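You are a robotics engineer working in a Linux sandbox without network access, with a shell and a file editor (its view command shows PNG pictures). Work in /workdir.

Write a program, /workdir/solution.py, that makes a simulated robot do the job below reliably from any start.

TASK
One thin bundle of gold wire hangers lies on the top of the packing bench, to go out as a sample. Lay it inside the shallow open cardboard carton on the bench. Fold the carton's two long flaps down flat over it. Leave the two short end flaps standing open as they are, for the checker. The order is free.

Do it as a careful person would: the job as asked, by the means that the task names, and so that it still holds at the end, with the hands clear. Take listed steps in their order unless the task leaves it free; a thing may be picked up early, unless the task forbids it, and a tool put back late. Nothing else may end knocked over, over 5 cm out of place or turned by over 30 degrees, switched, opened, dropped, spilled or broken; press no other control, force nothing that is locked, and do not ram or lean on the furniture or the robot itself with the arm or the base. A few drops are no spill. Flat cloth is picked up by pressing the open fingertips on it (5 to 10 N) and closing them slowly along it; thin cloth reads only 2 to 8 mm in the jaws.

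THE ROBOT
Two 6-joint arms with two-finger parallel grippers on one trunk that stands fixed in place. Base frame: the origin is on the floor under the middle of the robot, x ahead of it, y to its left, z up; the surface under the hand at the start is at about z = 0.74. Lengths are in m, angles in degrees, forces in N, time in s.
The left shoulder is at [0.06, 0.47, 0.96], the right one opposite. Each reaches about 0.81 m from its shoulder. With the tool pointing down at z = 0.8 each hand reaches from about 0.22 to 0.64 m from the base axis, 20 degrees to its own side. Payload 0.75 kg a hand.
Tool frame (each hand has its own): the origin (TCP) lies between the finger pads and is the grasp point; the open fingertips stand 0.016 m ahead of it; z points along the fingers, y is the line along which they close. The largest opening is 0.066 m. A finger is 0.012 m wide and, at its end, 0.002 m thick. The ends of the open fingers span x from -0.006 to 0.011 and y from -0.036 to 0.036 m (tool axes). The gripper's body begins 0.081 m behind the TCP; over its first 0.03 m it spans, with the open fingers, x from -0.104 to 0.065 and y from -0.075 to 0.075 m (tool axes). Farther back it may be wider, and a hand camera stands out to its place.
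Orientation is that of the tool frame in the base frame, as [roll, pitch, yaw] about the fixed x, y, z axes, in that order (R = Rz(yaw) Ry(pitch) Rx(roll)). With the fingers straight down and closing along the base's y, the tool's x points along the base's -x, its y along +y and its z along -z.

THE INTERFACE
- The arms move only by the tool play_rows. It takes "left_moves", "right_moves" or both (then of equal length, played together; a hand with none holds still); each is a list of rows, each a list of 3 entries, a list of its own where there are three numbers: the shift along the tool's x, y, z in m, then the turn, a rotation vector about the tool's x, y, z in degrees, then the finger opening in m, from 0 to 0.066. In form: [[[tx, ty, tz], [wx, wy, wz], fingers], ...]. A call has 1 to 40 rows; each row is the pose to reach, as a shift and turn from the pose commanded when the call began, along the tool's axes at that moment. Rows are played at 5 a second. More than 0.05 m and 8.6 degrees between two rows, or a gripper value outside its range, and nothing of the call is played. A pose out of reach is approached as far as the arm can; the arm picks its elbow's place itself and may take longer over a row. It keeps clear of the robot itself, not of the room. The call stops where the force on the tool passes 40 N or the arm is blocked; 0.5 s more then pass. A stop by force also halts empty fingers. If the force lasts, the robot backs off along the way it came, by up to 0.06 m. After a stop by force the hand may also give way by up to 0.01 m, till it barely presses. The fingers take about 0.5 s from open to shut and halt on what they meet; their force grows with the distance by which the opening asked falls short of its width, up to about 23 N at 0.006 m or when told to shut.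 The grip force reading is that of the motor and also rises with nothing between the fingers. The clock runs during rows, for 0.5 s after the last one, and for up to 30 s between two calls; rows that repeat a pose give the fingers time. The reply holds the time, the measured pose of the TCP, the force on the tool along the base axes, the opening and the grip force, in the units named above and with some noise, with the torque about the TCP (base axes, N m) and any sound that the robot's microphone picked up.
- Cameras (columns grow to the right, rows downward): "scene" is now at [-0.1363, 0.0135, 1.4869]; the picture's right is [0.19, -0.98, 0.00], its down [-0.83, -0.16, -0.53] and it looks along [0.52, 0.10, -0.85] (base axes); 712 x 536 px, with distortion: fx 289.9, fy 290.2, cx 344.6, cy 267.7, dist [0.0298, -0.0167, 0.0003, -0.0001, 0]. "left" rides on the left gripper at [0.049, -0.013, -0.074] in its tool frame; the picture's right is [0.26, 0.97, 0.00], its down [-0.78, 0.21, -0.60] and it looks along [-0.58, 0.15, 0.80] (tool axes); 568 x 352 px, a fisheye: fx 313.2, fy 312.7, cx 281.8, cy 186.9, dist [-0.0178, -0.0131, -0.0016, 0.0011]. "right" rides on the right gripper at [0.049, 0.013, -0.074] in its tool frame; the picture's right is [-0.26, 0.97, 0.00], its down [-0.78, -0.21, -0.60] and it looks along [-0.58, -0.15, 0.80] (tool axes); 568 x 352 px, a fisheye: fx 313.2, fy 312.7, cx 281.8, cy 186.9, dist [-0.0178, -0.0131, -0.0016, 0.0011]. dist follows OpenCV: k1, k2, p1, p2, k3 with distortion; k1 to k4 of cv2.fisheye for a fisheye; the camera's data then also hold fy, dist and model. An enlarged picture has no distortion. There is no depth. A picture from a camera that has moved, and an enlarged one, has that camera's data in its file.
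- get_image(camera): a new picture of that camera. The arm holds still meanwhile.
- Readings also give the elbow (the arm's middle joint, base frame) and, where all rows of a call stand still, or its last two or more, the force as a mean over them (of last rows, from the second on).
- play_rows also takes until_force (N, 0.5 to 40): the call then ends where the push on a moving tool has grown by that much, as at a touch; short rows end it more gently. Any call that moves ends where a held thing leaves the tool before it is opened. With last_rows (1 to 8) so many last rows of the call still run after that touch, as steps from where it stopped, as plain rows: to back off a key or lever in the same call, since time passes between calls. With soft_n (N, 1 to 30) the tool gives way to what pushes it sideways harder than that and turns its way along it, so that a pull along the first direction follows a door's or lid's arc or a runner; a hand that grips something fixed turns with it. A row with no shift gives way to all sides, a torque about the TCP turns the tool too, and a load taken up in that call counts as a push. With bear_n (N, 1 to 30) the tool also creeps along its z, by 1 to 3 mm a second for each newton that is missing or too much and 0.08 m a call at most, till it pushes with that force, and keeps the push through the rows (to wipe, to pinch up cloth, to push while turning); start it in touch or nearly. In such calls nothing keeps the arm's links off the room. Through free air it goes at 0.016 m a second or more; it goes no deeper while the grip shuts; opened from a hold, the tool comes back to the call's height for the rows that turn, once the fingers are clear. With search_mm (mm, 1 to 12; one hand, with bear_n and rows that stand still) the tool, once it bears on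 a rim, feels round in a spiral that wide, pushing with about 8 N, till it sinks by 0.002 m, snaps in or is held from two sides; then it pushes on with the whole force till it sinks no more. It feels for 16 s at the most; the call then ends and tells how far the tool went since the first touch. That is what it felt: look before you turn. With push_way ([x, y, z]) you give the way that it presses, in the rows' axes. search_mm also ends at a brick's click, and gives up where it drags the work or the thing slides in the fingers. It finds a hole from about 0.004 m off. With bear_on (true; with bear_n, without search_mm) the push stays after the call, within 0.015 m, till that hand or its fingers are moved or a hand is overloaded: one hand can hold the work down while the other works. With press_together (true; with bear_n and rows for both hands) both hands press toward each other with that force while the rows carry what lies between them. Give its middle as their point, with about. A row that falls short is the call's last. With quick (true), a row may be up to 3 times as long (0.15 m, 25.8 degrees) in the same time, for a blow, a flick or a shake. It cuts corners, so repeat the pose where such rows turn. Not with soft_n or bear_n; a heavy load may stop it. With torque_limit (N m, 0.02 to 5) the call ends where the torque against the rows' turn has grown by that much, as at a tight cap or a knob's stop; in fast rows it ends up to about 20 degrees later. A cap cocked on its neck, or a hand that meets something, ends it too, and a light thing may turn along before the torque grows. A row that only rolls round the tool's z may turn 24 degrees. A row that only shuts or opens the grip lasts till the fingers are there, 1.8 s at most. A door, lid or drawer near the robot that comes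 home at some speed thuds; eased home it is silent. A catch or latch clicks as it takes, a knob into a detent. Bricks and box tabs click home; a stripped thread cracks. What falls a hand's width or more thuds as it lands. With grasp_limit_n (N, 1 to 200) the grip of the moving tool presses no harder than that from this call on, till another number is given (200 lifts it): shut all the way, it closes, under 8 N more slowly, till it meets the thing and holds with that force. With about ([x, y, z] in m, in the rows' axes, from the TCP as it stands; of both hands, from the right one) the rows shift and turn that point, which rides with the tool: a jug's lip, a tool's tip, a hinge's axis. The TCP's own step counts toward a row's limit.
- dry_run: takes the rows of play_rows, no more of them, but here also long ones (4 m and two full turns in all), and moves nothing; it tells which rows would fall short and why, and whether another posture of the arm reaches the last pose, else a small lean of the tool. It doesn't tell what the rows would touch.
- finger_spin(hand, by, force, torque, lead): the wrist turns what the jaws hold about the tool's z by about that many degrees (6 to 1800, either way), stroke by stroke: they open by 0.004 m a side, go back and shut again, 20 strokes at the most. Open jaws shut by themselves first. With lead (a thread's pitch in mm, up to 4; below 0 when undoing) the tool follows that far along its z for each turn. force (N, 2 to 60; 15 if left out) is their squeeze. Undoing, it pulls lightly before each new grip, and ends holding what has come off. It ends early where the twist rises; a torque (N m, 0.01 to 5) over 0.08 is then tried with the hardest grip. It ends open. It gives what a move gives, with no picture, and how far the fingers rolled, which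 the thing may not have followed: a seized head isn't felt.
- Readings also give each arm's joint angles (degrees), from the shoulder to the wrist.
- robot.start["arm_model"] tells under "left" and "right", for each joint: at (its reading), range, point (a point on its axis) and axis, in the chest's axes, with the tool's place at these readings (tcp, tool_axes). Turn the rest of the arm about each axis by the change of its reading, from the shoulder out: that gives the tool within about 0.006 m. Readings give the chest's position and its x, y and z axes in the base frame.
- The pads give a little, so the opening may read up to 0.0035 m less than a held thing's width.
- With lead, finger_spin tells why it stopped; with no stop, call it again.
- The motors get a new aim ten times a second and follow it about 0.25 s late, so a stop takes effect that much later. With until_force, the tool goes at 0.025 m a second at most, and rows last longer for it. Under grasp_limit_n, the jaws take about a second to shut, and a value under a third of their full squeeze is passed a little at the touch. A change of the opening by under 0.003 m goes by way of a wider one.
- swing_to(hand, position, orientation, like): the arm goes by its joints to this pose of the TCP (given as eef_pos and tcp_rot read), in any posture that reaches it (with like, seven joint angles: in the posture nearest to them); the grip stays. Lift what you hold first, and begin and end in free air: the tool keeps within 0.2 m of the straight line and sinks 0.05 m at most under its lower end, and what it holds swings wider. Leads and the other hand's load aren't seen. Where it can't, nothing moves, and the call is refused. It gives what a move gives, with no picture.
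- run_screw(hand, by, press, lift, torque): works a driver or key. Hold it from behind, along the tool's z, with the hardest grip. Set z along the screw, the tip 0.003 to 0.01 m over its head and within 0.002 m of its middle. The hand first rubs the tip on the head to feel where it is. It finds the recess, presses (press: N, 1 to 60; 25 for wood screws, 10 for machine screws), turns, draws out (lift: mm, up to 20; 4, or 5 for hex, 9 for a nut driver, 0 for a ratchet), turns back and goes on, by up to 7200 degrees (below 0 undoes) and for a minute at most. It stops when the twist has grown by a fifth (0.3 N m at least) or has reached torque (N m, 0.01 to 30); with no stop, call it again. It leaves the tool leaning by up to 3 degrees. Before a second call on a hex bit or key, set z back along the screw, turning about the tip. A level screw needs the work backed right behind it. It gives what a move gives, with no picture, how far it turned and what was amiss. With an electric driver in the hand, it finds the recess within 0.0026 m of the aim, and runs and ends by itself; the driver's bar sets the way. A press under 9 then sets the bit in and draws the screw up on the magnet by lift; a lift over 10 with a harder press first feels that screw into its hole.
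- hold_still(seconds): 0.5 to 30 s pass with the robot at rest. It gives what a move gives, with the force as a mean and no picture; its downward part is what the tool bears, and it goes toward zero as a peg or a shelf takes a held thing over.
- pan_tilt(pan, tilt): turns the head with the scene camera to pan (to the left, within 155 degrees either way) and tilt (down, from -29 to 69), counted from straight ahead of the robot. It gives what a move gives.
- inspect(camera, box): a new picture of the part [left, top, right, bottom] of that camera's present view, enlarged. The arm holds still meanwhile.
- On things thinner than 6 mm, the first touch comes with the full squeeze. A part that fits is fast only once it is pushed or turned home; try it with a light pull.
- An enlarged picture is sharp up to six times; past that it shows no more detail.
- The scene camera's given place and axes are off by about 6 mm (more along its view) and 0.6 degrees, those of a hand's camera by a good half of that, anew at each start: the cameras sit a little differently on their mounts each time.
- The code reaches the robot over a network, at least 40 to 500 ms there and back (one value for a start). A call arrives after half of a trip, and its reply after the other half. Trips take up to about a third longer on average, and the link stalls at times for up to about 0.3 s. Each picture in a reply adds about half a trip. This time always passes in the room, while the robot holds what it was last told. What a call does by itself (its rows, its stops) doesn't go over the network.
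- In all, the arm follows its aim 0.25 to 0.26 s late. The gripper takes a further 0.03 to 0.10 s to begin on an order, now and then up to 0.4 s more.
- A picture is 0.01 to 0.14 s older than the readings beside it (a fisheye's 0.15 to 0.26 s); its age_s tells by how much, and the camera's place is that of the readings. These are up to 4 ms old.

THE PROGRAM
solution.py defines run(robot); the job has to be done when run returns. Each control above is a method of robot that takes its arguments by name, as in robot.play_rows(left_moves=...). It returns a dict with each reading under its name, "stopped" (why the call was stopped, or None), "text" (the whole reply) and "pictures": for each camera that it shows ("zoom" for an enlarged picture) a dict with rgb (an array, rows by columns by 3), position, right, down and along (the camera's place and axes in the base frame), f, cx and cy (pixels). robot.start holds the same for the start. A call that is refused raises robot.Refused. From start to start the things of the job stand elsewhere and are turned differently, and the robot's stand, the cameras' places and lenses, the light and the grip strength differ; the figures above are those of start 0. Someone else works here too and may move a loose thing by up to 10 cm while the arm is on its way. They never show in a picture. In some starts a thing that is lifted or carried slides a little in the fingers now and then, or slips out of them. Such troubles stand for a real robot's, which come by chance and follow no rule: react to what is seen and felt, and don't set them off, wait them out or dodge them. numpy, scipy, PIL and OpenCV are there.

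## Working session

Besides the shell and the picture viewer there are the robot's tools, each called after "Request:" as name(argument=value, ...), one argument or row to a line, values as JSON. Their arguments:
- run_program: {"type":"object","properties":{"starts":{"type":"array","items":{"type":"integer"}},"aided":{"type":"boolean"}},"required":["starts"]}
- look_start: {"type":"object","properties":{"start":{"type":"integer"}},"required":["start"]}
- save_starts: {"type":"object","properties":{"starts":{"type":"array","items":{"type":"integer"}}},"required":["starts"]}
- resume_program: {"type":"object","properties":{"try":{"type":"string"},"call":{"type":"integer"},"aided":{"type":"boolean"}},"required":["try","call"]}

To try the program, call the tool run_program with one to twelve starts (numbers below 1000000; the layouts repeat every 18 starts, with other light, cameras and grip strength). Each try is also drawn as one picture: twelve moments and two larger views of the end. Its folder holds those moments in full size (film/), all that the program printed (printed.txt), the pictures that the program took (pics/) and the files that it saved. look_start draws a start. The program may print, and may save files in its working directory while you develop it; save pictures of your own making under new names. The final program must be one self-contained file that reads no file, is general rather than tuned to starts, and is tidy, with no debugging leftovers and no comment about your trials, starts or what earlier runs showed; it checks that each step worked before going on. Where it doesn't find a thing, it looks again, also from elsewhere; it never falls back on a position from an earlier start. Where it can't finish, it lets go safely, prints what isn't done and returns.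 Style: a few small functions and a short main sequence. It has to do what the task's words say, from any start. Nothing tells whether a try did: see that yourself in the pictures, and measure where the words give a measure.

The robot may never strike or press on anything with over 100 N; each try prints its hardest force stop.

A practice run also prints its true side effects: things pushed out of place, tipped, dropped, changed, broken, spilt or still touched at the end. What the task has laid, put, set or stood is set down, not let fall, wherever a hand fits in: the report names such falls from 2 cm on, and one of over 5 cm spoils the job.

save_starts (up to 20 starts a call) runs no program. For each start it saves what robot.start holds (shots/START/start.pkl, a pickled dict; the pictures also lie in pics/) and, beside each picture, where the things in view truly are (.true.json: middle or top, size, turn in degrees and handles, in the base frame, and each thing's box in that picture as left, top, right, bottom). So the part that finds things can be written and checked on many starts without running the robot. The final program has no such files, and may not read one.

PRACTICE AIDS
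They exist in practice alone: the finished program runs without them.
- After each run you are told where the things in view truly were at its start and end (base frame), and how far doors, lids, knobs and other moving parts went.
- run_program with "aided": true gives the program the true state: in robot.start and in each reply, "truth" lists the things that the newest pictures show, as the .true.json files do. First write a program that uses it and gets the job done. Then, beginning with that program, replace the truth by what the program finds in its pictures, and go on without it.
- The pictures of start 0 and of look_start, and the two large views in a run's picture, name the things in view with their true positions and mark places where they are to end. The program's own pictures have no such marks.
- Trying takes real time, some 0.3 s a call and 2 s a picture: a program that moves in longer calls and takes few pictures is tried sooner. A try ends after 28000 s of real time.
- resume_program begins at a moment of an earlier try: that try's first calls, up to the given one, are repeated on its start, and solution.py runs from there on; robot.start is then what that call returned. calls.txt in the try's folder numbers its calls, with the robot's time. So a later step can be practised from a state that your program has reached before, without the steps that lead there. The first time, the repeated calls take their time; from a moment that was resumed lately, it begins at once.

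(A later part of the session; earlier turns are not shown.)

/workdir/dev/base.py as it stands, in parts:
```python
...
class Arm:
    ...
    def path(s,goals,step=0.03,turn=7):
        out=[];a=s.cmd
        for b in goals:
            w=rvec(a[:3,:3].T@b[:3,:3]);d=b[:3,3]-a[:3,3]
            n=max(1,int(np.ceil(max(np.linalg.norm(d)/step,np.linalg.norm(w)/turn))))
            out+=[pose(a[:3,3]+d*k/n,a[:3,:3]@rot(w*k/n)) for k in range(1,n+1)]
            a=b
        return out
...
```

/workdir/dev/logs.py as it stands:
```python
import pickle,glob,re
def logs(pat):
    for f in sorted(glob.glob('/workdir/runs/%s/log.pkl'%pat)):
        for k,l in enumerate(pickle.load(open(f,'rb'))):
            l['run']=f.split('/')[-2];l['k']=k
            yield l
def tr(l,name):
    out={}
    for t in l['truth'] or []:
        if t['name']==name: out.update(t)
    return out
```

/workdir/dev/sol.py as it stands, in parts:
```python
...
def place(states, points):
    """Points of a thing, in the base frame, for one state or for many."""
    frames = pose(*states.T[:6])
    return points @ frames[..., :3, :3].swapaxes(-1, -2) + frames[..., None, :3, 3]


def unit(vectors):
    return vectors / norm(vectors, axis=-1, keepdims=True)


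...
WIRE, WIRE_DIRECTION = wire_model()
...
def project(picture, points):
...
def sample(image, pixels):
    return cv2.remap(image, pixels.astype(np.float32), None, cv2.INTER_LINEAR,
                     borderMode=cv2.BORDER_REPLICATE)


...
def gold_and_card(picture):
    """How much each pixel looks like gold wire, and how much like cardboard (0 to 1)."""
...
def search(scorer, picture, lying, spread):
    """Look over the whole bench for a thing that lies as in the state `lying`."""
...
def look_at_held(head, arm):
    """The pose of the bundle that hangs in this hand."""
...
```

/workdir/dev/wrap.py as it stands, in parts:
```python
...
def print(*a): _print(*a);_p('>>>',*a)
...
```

View /workdir/pics/m.png

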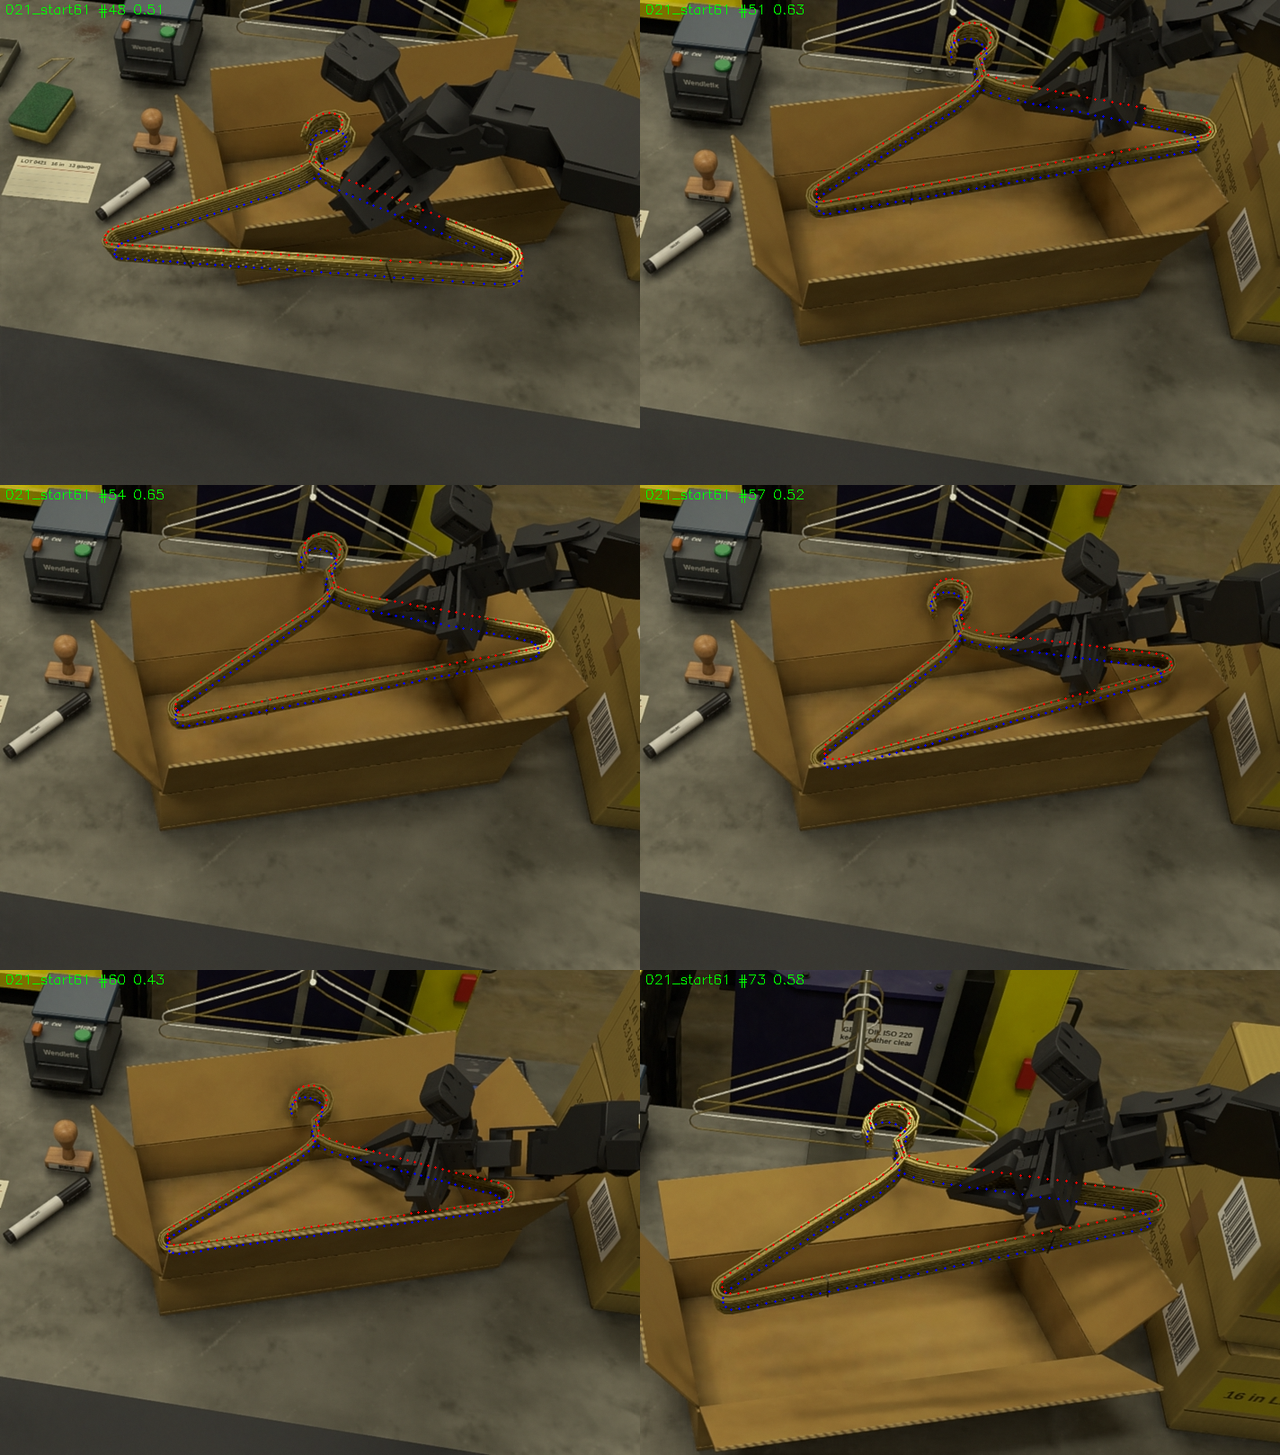

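```bash
cd /workdir; python3 - <<'E'
import sys,re,glob;sys.path.insert(0,'dev')
from logs import *
for l in logs('021_start61'):
    if l['tag']=='lay_in': print(tr(l,'thin hanger bundle'),tr(l,'sample carton'),tr(l,'sample carton back flap'));break
for f in sorted(glob.glob('runs/0[12][1-7]_*/dev.txt')):
    T=open(f).read()
    a=re.search(r'hand_over/clasp/grip r.* w (\S+) .*tilt (\d+)',T);b=re.search(r'hand_over/let_go/grip l.*tilt (\d+)',T)
    c=re.search(r'lay_in/look_at_held.*\n.*score (\S+) state \[([^]]*)\] d \[([^]]*)',T)
    if a and b and c: print(f[5:-8],a.group(1),a.group(2),'->',b.group(1),'roll,pitch,yaw vs nominal',c.group(3).split()[3:],'tilts',re.findall(r'lay_in r at.*tilt (\d+)',T)[:8])
E
```

```text
{'name': 'thin hanger bundle', 'centre': [0.51, -0.079, 0.98], 'size': [0.395, 0.194, 0.027], 'yaw': -73.0, 'tilt': 14, 'foot_top_z': [0.923, 1.038], 'handles': [[0.423, -0.107, 0.962]]} {'name': 'sample carton', 'top': [0.5, -0.078, 0.748], 'size': [0.425, 0.21, 0.075], 'yaw': -71.0, 'centre': [0.5, -0.078, 0.777], 'tilt': 0, 'foot_top_z': [0.74, 0.815]} {'name': 'sample carton back flap', 'centre': [0.605, -0.041, 0.864], 'handles': [[0.611, -0.039, 0.899]], 'moves': 'turns', 'axis': [0.33, -0.94, 0.0], 'pivot': [0.597, -0.044, 0.817], 'now': -10.0, 'shut_open': [90.0, 0.0]}
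016_start37 0.0067/22.5 2 -> 10 roll,pitch,yaw vs nominal ['-2.8', '-2.8', '2.9'] tilts ['15', '16', '15', '15', '16', '14', '12', '5']
016_start45 0.0071/23.7 4 -> 10 roll,pitch,yaw vs nominal ['2.4', '4.3', '-1.6'] tilts ['15', '15', '15', '15', '15', '14', '13', '6']
016_start47 0.0078/20.1 3 -> 17 roll,pitch,yaw vs nominal ['3.8', '2.8', '1.7'] tilts ['10', '15', '15', '16', '16', '15', '13', '4']
016_start52 0.0065/26.0 1 -> 9 roll,pitch,yaw vs nominal ['3.3', '-1.', '2.3'] tilts ['12', '15', '14', '15', '15', '13', '13', '5']
017_start54 0.0067/33.2 1 -> 11 roll,pitch,yaw vs nominal ['2.5', '-1.', '1.1'] tilts ['13', '15', '14', '15', '16', '15', '12', '5']
017_start56 0.0073/29.0 6 -> 20 roll,pitch,yaw vs nominal ['1.2', '4.2', '-2.7'] tilts ['18', '19', '18', '18', '18', '17', '15', '7']
017_start57 0.0068/33.4 10 -> 6 roll,pitch,yaw vs nominal ['-1.7', '0.9', '-1.8'] tilts ['15', '15', '14', '14', '14', '13', '12', '4']
017_start60 0.0066/27.8 7 -> 22 roll,pitch,yaw vs nominal ['1.8', '3.8', '-0.4'] tilts ['17', '16', '16', '16', '17', '16', '13', '4']
017_start61 0.0067/27.6 3 -> 13 roll,pitch,yaw vs nominal ['0.2', '-6.5', '-0.2'] tilts ['14', '15', '13', '16', '19', '18', '12', '3']
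017_start62 0.0069/33.1 8 -> 10 roll,pitch,yaw vs nominal ['5.3', '4.2', '2.3'] tilts ['14', '15', '18', '16', '17', '17', '15', '7']
017_start67 0.0068/32.9 3 -> 7 roll,pitch,yaw vs nominal ['0.2', '-0.4', '1.7'] tilts ['15', '15', '15', '15', '16', '16', '13', '6']
017_start68 0.0072/33.0 2 -> 16 roll,pitch,yaw vs nominal ['0.3', '3.9', '0.5'] tilts ['17', '18', '17', '17', '18', '18', '14', '7']
017_start69 0.008/27.9 4 -> 22 roll,pitch,yaw vs nominal ['-3.', '1.7', '-2.4'] tilts ['19', '17', '15', '15', '15', '14', '12', '5']
017_start71 0.0072/20.1 5 -> 21 roll,pitch,yaw vs nominal ['-1.5', '-0.8', '-2.4'] tilts ['16', '15', '15', '15', '15', '14', '13', '5']
021_start23 0.0078/31.9 3 -> 13 roll,pitch,yaw vs nominal ['5.9', '1.', '4.8'] tilts ['13', '17', '16', '16', '16', '15', '12', '6']
021_start46 0.0068/33.2 5 -> 12 roll,pitch,yaw vs nominal ['-0.7', '0.7', '0.3'] tilts ['15', '14', '14', '13', '13', '13', '10', '3']
021_start56 0.0069/28.9 5 -> 16 roll,pitch,yaw vs nominal ['0.6', '2.', '-0.4'] tilts ['16', '17', '17', '17', '17', '17', '14', '6']
021_start61 0.007/28.1 3 -> 20 roll,pitch,yaw vs nominal ['-3.6', '-12.9', '6.1'] tilts ['14', '16', '21', '19', '19', '19', '20', '23']
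021_start68 0.0067/32.9 2 -> 8 roll,pitch,yaw vs nominal ['0.5', '1.5', '0.5'] tilts ['16', '17', '17', '17', '18', '18', '15', '8']
021_start69 0.0068/28.0 2 -> 13 roll,pitch,yaw vs nominal ['-3.6', '1.3', '-2.4'] tilts ['18', '17', '15', '15', '15', '14', '12', '5']
```

```bash
cd /workdir; cat > dev/h2.py <<'E'
import sys;sys.path.insert(0,'dev')
import sol
from sol import *
from logs import *
from scipy.optimize import minimize
import pickle
np.set_printoptions(suppress=True,linewidth=200)
D=[];seen={}
for l in logs('0[12][1-7]_*'):
    if l['cam']!='zoom' or not l['fits'] or not l['truth']: continue
    if l['tag'] not in('lay_in','lay_in/look_at_held','hand_over/look_at_held','pick_up/look_at_held','pick_up/find'): continue
    b=tr(l,'thin hanger bundle');s,sc=l['fits'][-1][3];key=(l['run'].split('_')[1],l['tag'])
    if 'centre' not in b or sc<0.52 or key in seen: continue
    seen[key]=1;p=l['pic']
    D.append(dict(tag=l['tag'],run=l['run'],s=s,B=np.array(b['centre']),pic={k:v for k,v in p.items() if k!='rgb'},gold=cv2.GaussianBlur(gold_and_card(p)[0],(0,0),1.5)))
print(len(D))
# mean gold in the bundle's own plane, seen from above, and profiles across the wire
acc=[]
for k,(P,T) in enumerate(zip(WIRE,WIRE_DIRECTION)):
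    n=np.cross((0,0,1),T);off=np.linspace(-.03,.03,121);cs=[]
    for d in D:
        pr=sample(d['gold'],project(d['pic'],place(d['s'],P+np.outer(off,n)))[None])[0]
        if pr[60]>0.6 and pr[:8].max()<.2 and pr[-8:].max()<.2: cs.append(((pr*off).sum()/pr.sum(),pr.sum()*.0005))
    if cs and k%2==0: print((P[:2]*1000).round(),n[:2].round(1),len(cs),(np.median(cs,0)*1000).round(1))
for t in set(d['tag'] for d in D):
    e=[(d['s'][:3]-d['B'])@unit(d['B']-d['pic']['position'])*1000 for d in D if d['tag']==t];print(t,len(e),np.mean(e).round(1),np.std(e).round(1))
pickle.dump(D,open('dev/D.pkl','wb'))
E
python3 dev/h2.py
```

```text
93
[ 3. 21.] [0.6 0.8] 10 [-1.7 20.7]
[17. 10.] [0.5 0.9] 64 [-0. 17.]
[34.  1.] [0.4 0.9] 56 [-0.4 17.1]
[48. -5.] [0.4 0.9] 58 [-0.8 17.1]
[ 63. -12.] [0.4 0.9] 66 [-0.6 17.2]
[ 77. -19.] [0.4 0.9] 73 [-0.5 17.6]
[ 91. -26.] [0.4 0.9] 76 [-0.4 17.9]
[106. -32.] [0.4 0.9] 80 [-0.3 17. ]
[120. -39.] [0.4 0.9] 86 [-0.2 16.9]
[135. -46.] [0.4 0.9] 79 [-0.  19.2]
[149. -52.] [0.4 0.9] 58 [-0.1 18. ]
[164. -59.] [0.4 0.9] 1 [-0.5 10.7]
[195. -82.] [1. 0.] 15 [-0.5 11. ]
[159. -92.] [ 0. -1.] 1 [-0.4 15.4]
[142. -92.] [ 0. -1.] 53 [-0.  19.1]
[126. -92.] [ 0. -1.] 86 [-0.1 19. ]
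[110. -92.] [ 0. -1.] 89 [-0.  18.9]
[ 94. -92.] [ 0. -1.] 82 [ 0.  17.8]
[ 77. -92.] [ 0. -1.] 90 [-0.1 18.7]
[ 61. -92.] [ 0. -1.] 85 [ 0.  18.6]
[ 45. -92.] [ 0. -1.] 86 [-0.  18.8]
[ 28. -92.] [ 0. -1.] 87 [ 0.  18.9]
[ 12. -92.] [ 0. -1.] 90 [ 0. 19.]
[-3. 21.] [ 0.6 -0.8] 36 [ 1.3 28.6]
[-17.  10.] [ 0.5 -0.9] 49 [ 0.3 22.2]
[-34.   1.] [ 0.4 -0.9] 52 [ 0.6 20.6]
[-48.  -5.] [ 0.4 -0.9] 72 [ 0.8 20.8]
[-63. -12.] [ 0.4 -0.9] 78 [ 0.6 22.4]
[-77. -19.] [ 0.4 -0.9] 82 [ 0.4 23. ]
[-91. -26.] [ 0.4 -0.9] 81 [ 0.2 22.8]
[-106.  -32.] [ 0.4 -0.9] 86 [ 0.1 22.9]
[-120.  -39.] [ 0.4 -0.9] 85 [-0.  23.5]
[-135.  -46.] [ 0.4 -0.9] 85 [-0.  23.2]
[-149.  -52.] [ 0.4 -0.9] 64 [-0.1 22.5]
[-164.  -59.] [ 0.4 -0.9] 2 [ 1.1 18.7]
[-195.  -82.] [1. 0.] 24 [ 0.2 15.5]
[-190.  -91.] [0.4 0.9] 1 [ 6.2 21.1]
[-142.  -92.] [0. 1.] 25 [ 0.1 14. ]
[-126.  -92.] [0. 1.] 84 [ 0.1 18.6]
[-110.  -92.] [0. 1.] 91 [-0.1 18.1]
[-94. -92.] [0. 1.] 91 [ 0.4 17. ]
[-77. -92.] [0. 1.] 90 [ 0.  18.5]
[-61. -92.] [0. 1.] 89 [ 0.  18.3]
[-45. -92.] [0. 1.] 87 [ 0.  18.2]
[-28. -92.] [0. 1.] 87 [-0.  18.6]
[-12. -92.] [0. 1.] 86 [ 0.  18.5]
[ 0. 28.] [-1.  0.] 63 [ 2.7 24.2]
[ 0. 42.] [-1.  0.] 56 [-5.6 23.4]
[11. 55.] [-0.6  0.8] 7 [-0.  10.7]
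[19. 67.] [-0.9  0.4] 3 [ 2. 18.]
[18. 80.] [-1.  -0.3] 16 [-0.9 21.4]
[ 8. 89.] [-0.6 -0.8] 47 [ 0.6 24.1]
[-5. 90.] [ 0.1 -1. ] 19 [-0.2 18.4]
[-15.  83.] [ 0.7 -0.7] 10 [-0.  12.9]
[-19.  70.] [ 1.  -0.1] 14 [-2.  10.8]
lay_in/look_at_held 19 -7.7 6.1
pick_up/look_at_held 18 -5.9 5.0
lay_in 19 -7.0 6.1
hand_over/look_at_held 20 -11.6 5.4
pick_up/find 17 -5.3 4.9
```

```bash
cd /workdir && cat -n dev/sol.py | sed -n 1,340p
```

```text
     1	"""Lay the bundle of gold hangers in the open carton and fold its two long flaps over it.
     2	
     3	The left hand lifts the bundle and passes it to the right hand, which reaches the carton.
     4	Both things are found by fitting their shapes to the colours in the pictures.
     5	
     6	Lengths are in m, angles in degrees. A "state" is x, y, z, roll, pitch, yaw in the base frame;
     7	the carton's state goes on with the angles of its four flaps (0 upright, 90 flat).
     8	The bundle's frame: x along its bottom bar, y toward its hook, origin in its middle.
     9	The carton's frame: x along its length, origin in its middle, level with the long hinges.
    10	"""
    11	import contextlib
    12	import itertools
    13	
    14	import cv2
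    15	import numpy as np
    16	from numpy.linalg import inv, norm
    17	from scipy.spatial.transform import Rotation
    18	
    19	RNG = np.random.default_rng(0)
    20	
    21	
    22	class Setback(Exception):
    23	    """A step did not work."""
    24	
    25	
    26	# ---------------------------------------------------------------- geometry
    27	
    28	def pose(x=0, y=0, z=0, roll=0, pitch=0, yaw=0):
    29	    """A 4x4 pose; arrays give a stack of them."""
    30	    state = np.stack(np.broadcast_arrays(x, y, z, roll, pitch, yaw), -1).astype(float)
    31	    matrix = np.tile(np.eye(4), state.shape[:-1] + (1, 1))
    32	    matrix[..., :3, 3] = state[..., :3]
    33	    matrix[..., :3, :3] = Rotation.from_euler('xyz', state[..., 3:], degrees=True).as_matrix()
    34	    return matrix
    35	
    36	
    37	def rotation(frame):
    38	    return Rotation.from_matrix(frame[:3, :3])
    39	
    40	
    41	def state_of(frame):
    42	    return np.r_[frame[:3, 3], rotation(frame).as_euler('xyz', degrees=True)]
    43	
    44	
    45	def place(states, points):
    46	    """Points of a thing, in the base frame, for one state or for many."""
    47	    frames = pose(*states.T[:6])
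    48	    return points @ frames[..., :3, :3].swapaxes(-1, -2) + frames[..., None, :3, 3]
    49	
    50	
    51	def unit(vectors):
    52	    return vectors / norm(vectors, axis=-1, keepdims=True)
    53	
    54	
    55	def ramp(values, low, high):
    56	    return np.clip((values - low) / (high - low), 0, 1)
    57	
    58	
    59	# ---------------------------------------------------------------- shapes
    60	
    61	def wire_model():
    62	    """Points along the middle of the bundled wires, and the wires' direction at each."""
    63	    half = np.array([(0, 24), (13, 13), (30, 3), (189, -71), (193, -75), (195, -80),
    64	                     (195, -85), (192, -90), (187, -92.5), (0, -92.5)])
    65	    hook = [(0, 24), (0, 46)] + [(0.5 + 20 * np.sin(a), 72 - 20 * np.cos(a))
    66	                                 for a in np.radians(range(45, 300, 40))]
    67	    points, directions = [], []
    68	    for line in (half, half * [-1, 1], hook):
    69	        line = np.pad(line, ((0, 0), (0, 1))) / 1000
    70	        for a, b in zip(line, line[1:]):
    71	            count = max(1, round(norm(b - a) / 0.008))
    72	            points += [a + (b - a) * (k + 0.5) / count for k in range(count)]
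    73	            directions += [unit(b - a)] * count
    74	    return np.array(points), np.array(directions)
    75	
    76	
    77	WIRE, WIRE_DIRECTION = wire_model()
    78	WIRE_HALF_WIDTH, WIRE_HALF_HEIGHT = 0.0032, 0.012
    79	BENCH = 0.74
    80	HINGE_HEIGHT = 0.077
    81	HINGE_Y, FLAP_LENGTH = 0.103, 0.097
    82	LYING = -0.056  # the middle of a bundle that lies on the carton's floor, in the carton's frame
    83	BODY = np.array(list(itertools.product((-0.2125, 0.2125), (-0.105, 0.105), (-HINGE_HEIGHT, -0.002))))
    84	FLAPS = [  # outward direction, middle of the hinge, half width, length
    85	    ((0, 1, 0), (0, HINGE_Y, 0), 0.2085, FLAP_LENGTH),
    86	    ((0, -1, 0), (0, -HINGE_Y, 0), 0.2085, FLAP_LENGTH),
    87	    ((1, 0, 0), (0.2105, 0, -0.005), 0.1, 0.095),
    88	    ((-1, 0, 0), (-0.2105, 0, -0.005), 0.1, 0.095)]
    89	
    90	
    91	def carton_corners(states):
    92	    """For each state, the eight corners of the body and then four for each flap."""
    93	    parts = [np.tile(BODY, (len(states), 1, 1))]
    94	    for angle, (outward, hinge, half, length) in zip(np.radians(states.T[6:]), FLAPS):
    95	        along = np.cross(outward, (0, 0, half))
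    96	        up = length * (np.outer(np.cos(angle), (0, 0, 1)) - np.outer(np.sin(angle), outward))
    97	        parts.append(hinge + np.stack([0 * up + along, up + along, up - along, 0 * up - along], 1))
    98	    return place(states, np.concatenate(parts, 1))
    99	
   100	
   101	# ---------------------------------------------------------------- pictures
   102	
   103	def project(picture, points):
   104	    axes = np.array([picture['right'], picture['down'], picture['along']])
   105	    rays = (points - picture['position']) @ axes.T
   106	    if picture.get('model') == 'fisheye':
   107	        radius = np.hypot(rays[..., 0], rays[..., 1]) + 1e-9
   108	        angle = np.arctan2(radius, rays[..., 2])
   109	        scale = angle * np.polyval([*picture['dist'][::-1], 1], angle ** 2) / radius
   110	    else:
   111	        scale = 1 / np.maximum(rays[..., 2], 1e-3)
   112	    focal = [picture['f'], picture.get('fy', picture['f'])]
   113	    return rays[..., :2] * scale[..., None] * focal + [picture['cx'], picture['cy']]
   114	
   115	
   116	def sample(image, pixels):
   117	    return cv2.remap(image, pixels.astype(np.float32), None, cv2.INTER_LINEAR,
   118	                     borderMode=cv2.BORDER_REPLICATE)
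   119	
   120	
   121	def log_colours(picture):
   122	    """Logarithms of red, green and blue; the offset undoes the toe of the sRGB curve."""
   123	    smooth = cv2.GaussianBlur(picture['rgb'].astype(np.float32), (0, 0), 0.7)
   124	    return [np.log(channel + 14) for channel in cv2.split(smooth)]
   125	
   126	
   127	def gold_and_card(picture):
   128	    """How much each pixel looks like gold wire, and how much like cardboard (0 to 1)."""
   129	    r, g, b = log_colours(picture)
   130	    grey = g - b <= max(0.42, np.percentile(g - b, 5))
   131	    grey &= g >= np.median(g[grey])
   132	    red, yellow = (tint - np.median(tint[grey]) for tint in (r - g, g - b))
   133	    gold = ramp(0.45 * yellow - red, 0.02, 0.11) * ramp(red, -0.12, -0.05)
   134	    return gold, ramp(yellow, 0.15, 0.35) * (1 - gold)
   135	
   136	
   137	def bundle_score(picture, blur, near):
   138	    """A function that rates bundle states close to `near`: gold on the wire and none beside it."""
   139	    gold = cv2.GaussianBlur(gold_and_card(picture)[0], (0, 0), blur)
   140	    rays = WIRE - (inv(pose(*near)) @ [*picture['position'], 1])[:3]
   141	    distance = norm(rays, axis=1)
   142	    across = unit(np.cross(WIRE_DIRECTION, rays))
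   143	    edge = WIRE_HALF_WIDTH * norm(across[:, :2], axis=1) + WIRE_HALF_HEIGHT * abs(across[:, 2])
   144	    margin = 1.5 * blur * distance / picture['f']
   145	    inner, outer = np.maximum(edge - margin, 0), edge + margin
   146	    probes = np.concatenate([WIRE + across * d[:, None] for d in (inner, -inner, outer, -outer)])
   147	    pixels = project(picture, place(near, WIRE))
   148	    weight = (((pixels > 0) & (pixels < gold.shape[::-1])).all(1) + 1e-6) / distance
   149	    weights = np.kron([0.5, 0.5, -0.5, -0.5], weight / weight.sum())
   150	    return lambda states: sample(gold, project(picture, place(states, probes))) @ weights
   151	
   152	
   153	def carton_score(picture, blur, near):
   154	    """A function that rates carton states: cardboard just inside the outline and none outside."""
   155	    scale = min(1, 1.5 / blur)
   156	    card = cv2.resize(gold_and_card(picture)[1], None, fx=scale, fy=scale, interpolation=cv2.INTER_AREA)
   157	    perimeter = 1.6 * scale * picture['f'] / norm(near[:3] - picture['position'])
   158	    rim = (card - cv2.GaussianBlur(card, (0, 0), 2 * blur * scale)) / (0.8 * blur * scale * perimeter)
   159	
   160	    def covered(corners):
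   161	        mask = np.zeros(rim.shape, np.uint8)
   162	        for face in (cv2.convexHull(corners[:8]), *corners[8:].reshape(4, 4, 2)):
   163	            cv2.fillConvexPoly(mask, face, 1, shift=4)
   164	        return cv2.mean(rim, mask)[0] * cv2.countNonZero(mask)
   165	
   166	    def score(states):
   167	        pixels = (project(picture, carton_corners(states)) + 0.5) * scale - 0.5
   168	        return np.array([covered(c) for c in (16 * pixels).round().astype(np.int32)])
   169	    return score
   170	
   171	
   172	def fit(scorer, picture, guess, spread, blurs=(16, 8, 4, 2)):
   173	    """The best state within a few `spread` of the guess, and its score (cross-entropy search)."""
   174	    offset, covariance = np.zeros(len(guess)), np.eye(len(guess))
   175	    for blur in blurs:
   176	        score = scorer(picture, blur, guess + offset * spread)
   177	        for _ in range(8):
   178	            trials = RNG.multivariate_normal(offset, covariance, 200)
   179	            merit = score(guess + trials * spread) - 0.003 * (trials ** 2).sum(1)
   180	            best = trials[np.argsort(-merit)[:25]]
   181	            covariance = (covariance + (best - offset).T @ (best - offset) / len(best)) / 2
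   182	            offset = best.mean(0)
   183	        covariance = 2 * covariance + 0.001 * np.eye(len(guess))
   184	    state = guess + offset * spread
   185	    return state, score(state[None])[0]
   186	
   187	
   188	def track(scorer, picture, guess, tight, wide):
   189	    """Fit close to the guess, unless a place farther off explains the picture clearly better."""
   190	    near = fit(scorer, picture, guess, tight, blurs=(6, 2))
   191	    far = max((fit(scorer, picture, guess, wide) for _ in range(2)), key=lambda result: result[1])
   192	    return far if far[1] > near[1] + 0.05 else near
   193	
   194	
   195	def search(scorer, picture, lying, spread):
   196	    """Look over the whole bench for a thing that lies as in the state `lying`."""
   197	    states = np.tile(lying, (20000, 1))
   198	    states[:, [0, 1, 5]] = RNG.uniform((0.2, -0.5, -180), (0.7, 0.8, 180), (len(states), 3))
   199	    score = scorer(picture, 5, np.r_[picture['position'][:2] + [0.1, 0], lying[2:]])
   200	    scores = np.concatenate([score(batch) for batch in np.split(states, 40)])
   201	    fits = [fit(scorer, picture, states[k], spread, blurs=(4, 2)) for k in np.argsort(-scores)[:5]]
   202	    return max(fits, key=lambda result: result[1])[0]
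   203	
   204	
   205	def lies_flat(picture, carton, side):
   206	    """Does a plain face cover this half of the carton and end at the darker gap in the middle?"""
   207	    x, y = np.meshgrid(np.arange(-0.15, 0.15, 0.002), np.arange(-0.002, 0.085, 0.002))
   208	    grid = np.stack([x, side * y, 0 * x + 0.002], -1)
   209	    light = sample(log_colours(picture)[1], project(picture, place(carton, grid)))
   210	    face, gap = light[10:], light[:7]
   211	    return (np.percentile(abs(face[3:] - face[:-3]), 99) < 0.1
   212	            and np.median(face[0] - gap.min(0)) > 0.15)
   213	
   214	
   215	# ---------------------------------------------------------------- the robot
   216	
   217	OPEN, SHUT = 0.066, 0.0
   218	WRIST_LENGTH = 0.2
   219	EASY_REACH, FULL_REACH = 0.56, 0.585  # from shoulder to wrist
   220	
   221	
   222	class Head:
   223	    """The scene camera."""
   224	
   225	    def __init__(self, robot):
   226	        self.robot = robot
   227	        self.picture = None
   228	
   229	    def look(self, pan, tilt):
   230	        self.robot.pan_tilt(pan=pan, tilt=tilt)
   231	        self.picture = self.robot.get_image(camera='scene')['pictures']['scene']
   232	        return self.picture
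   233	
   234	    def zoom(self, centre, half):
   235	        """An enlarged picture of a level square in the room."""
   236	        size = np.array(self.picture['rgb'].shape[1::-1])
   237	        corners = np.array(list(itertools.product((-half, half), (-half, half), (0,))))
   238	        pixels = project(self.picture, centre[:3] + corners)
   239	        box = np.r_[np.clip(pixels.min(0), 0, size - 60), np.clip(pixels.max(0), 60, size)]
   240	        return self.robot.inspect(camera='scene', box=box.astype(int).tolist())['pictures']['zoom']
   241	
   242	
   243	class Arm:
   244	    """One arm. `grasp` is where its hand holds the bundle, in the bundle's frame."""
   245	
   246	    def __init__(self, robot, side, shoulder, rest, grasp):
   247	        self.robot, self.side, self.rest, self.grasp = robot, side, rest, grasp
   248	        self.shoulder = np.array(shoulder)
   249	        self.reading = robot.start
   250	        self.aim, self.opening = self.now, OPEN
   251	        self.other = None
   252	        self.depot = None  # a pose of the hand from which what it holds can be set down
   253	
   254	    @property
   255	    def now(self):
   256	        return pose(*self.reading[self.side + '_eef_pos'], *self.reading[self.side + '_tcp_rot'])
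   257	
   258	    @property
   259	    def holding(self):
   260	        return self.opening == SHUT and self.reading[self.side + '_grip_width'] > 0.003
   261	
   262	    @property
   263	    def lag(self):
   264	        """How far the hand stands above its aim."""
   265	        return (self.now - self.aim)[2, 3]
   266	
   267	    def stretch(self, frame):
   268	        """The distance from shoulder to wrist with the hand at this pose."""
   269	        return norm((frame @ [0, 0, -WRIST_LENGTH, 1])[:3] - self.shoulder)
   270	
   271	    def wait(self):
   272	        self.reading = self.robot.hold_still(seconds=0.5)
   273	
   274	    def picture(self):
   275	        self.wait()
   276	        return self.robot.get_image(camera=self.side)['pictures'][self.side]
   277	
   278	    def play(self, goal, step, rows=1):
   279	        """Go straight to a pose in one call; tell whether the call ran to its end."""
   280	        change = inv(self.aim) @ goal
   281	        shift, turn = change[:3, 3], rotation(change).as_rotvec(degrees=True)
   282	        rows = int(np.clip(np.ceil(max(norm(shift) / step, norm(turn) / (250 * step))), rows, 40))
   283	        moves = [[(shift * k / rows).tolist(), (turn * k / rows).tolist(), self.opening]
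   284	                 for k in range(1, rows + 1)]
   285	        self.reading = self.robot.play_rows(**{self.side + '_moves': moves})
   286	        arrived = not self.reading['stopped'] and 'out of reach' not in self.reading['text']
   287	        self.aim = goal if arrived else self.now
   288	        if self.reading['stopped']:  # a stop leaves both arms aiming where they stand
   289	            self.other.reading = self.reading
   290	            self.other.aim = self.other.now
   291	        return arrived
   292	
   293	    def move(self, goal, step=0.03):
   294	        """Go to a pose, or as near as the arm reaches. Joint friction alone can trip the
   295	        force stop, so a stopped move is taken up again more slowly."""
   296	        while self.stretch(goal) > FULL_REACH:
   297	            goal = pose(*0.003 * unit(self.shoulder - goal[:3, 3])) @ goal
   298	        held = self.holding
   299	        for slower in (1, 2, 3, 3):
   300	            arrived = self.play(goal, step / slower)
   301	            if held and not self.holding:
   302	                raise Setback('the bundle slipped out of the %s hand' % self.side)
   303	            if arrived:
   304	                return
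   305	        raise Setback('the %s arm is blocked' % self.side)
   306	
   307	    def steer(self, goal, step=0.012):
   308	        """Go the rest of the way to a pose, making up for how far the soft arm trails its aim."""
   309	        self.move(goal @ inv(self.now) @ self.aim, step)
   310	
   311	    def grip(self, opening):
   312	        self.opening = opening
   313	        for _ in range(3):
   314	            if self.play(self.aim, 0.01, rows=4):
   315	                return
   316	
   317	    def lower(self, limit, lag=0.013, step=0.006):
   318	        """Go down in small steps until the hand stays behind by `lag`: it rests on something."""
   319	        for _ in range(round(limit / step)):
   320	            if self.lag > lag or not self.play(pose(z=-step) @ self.aim, 0.004):
   321	                return
   322	
   323	    def touch_down(self):
   324	        """Bring the fingertips down to the surface, then take the pressure off them."""
   325	        free = self.lag
   326	        self.lower(0.024, free + 0.004, 0.003)
   327	        self.move(pose(z=self.lag - free + 0.003) @ self.aim)
   328	
   329	    def rise(self):
   330	        if self.aim[2, 3] < 1.0:
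   331	            self.move(pose(z=1.0 - self.aim[2, 3]) @ self.aim, 0.02)
   332	
   333	    def park(self):
   334	        self.rise()
   335	        self.opening = OPEN
   336	        self.move(self.rest)
   337	
   338	    def let_go(self):
   339	        """Open and leave on a slant, clear of the other hand and of the carton's walls."""
   340	        self.grip(0.04)
```

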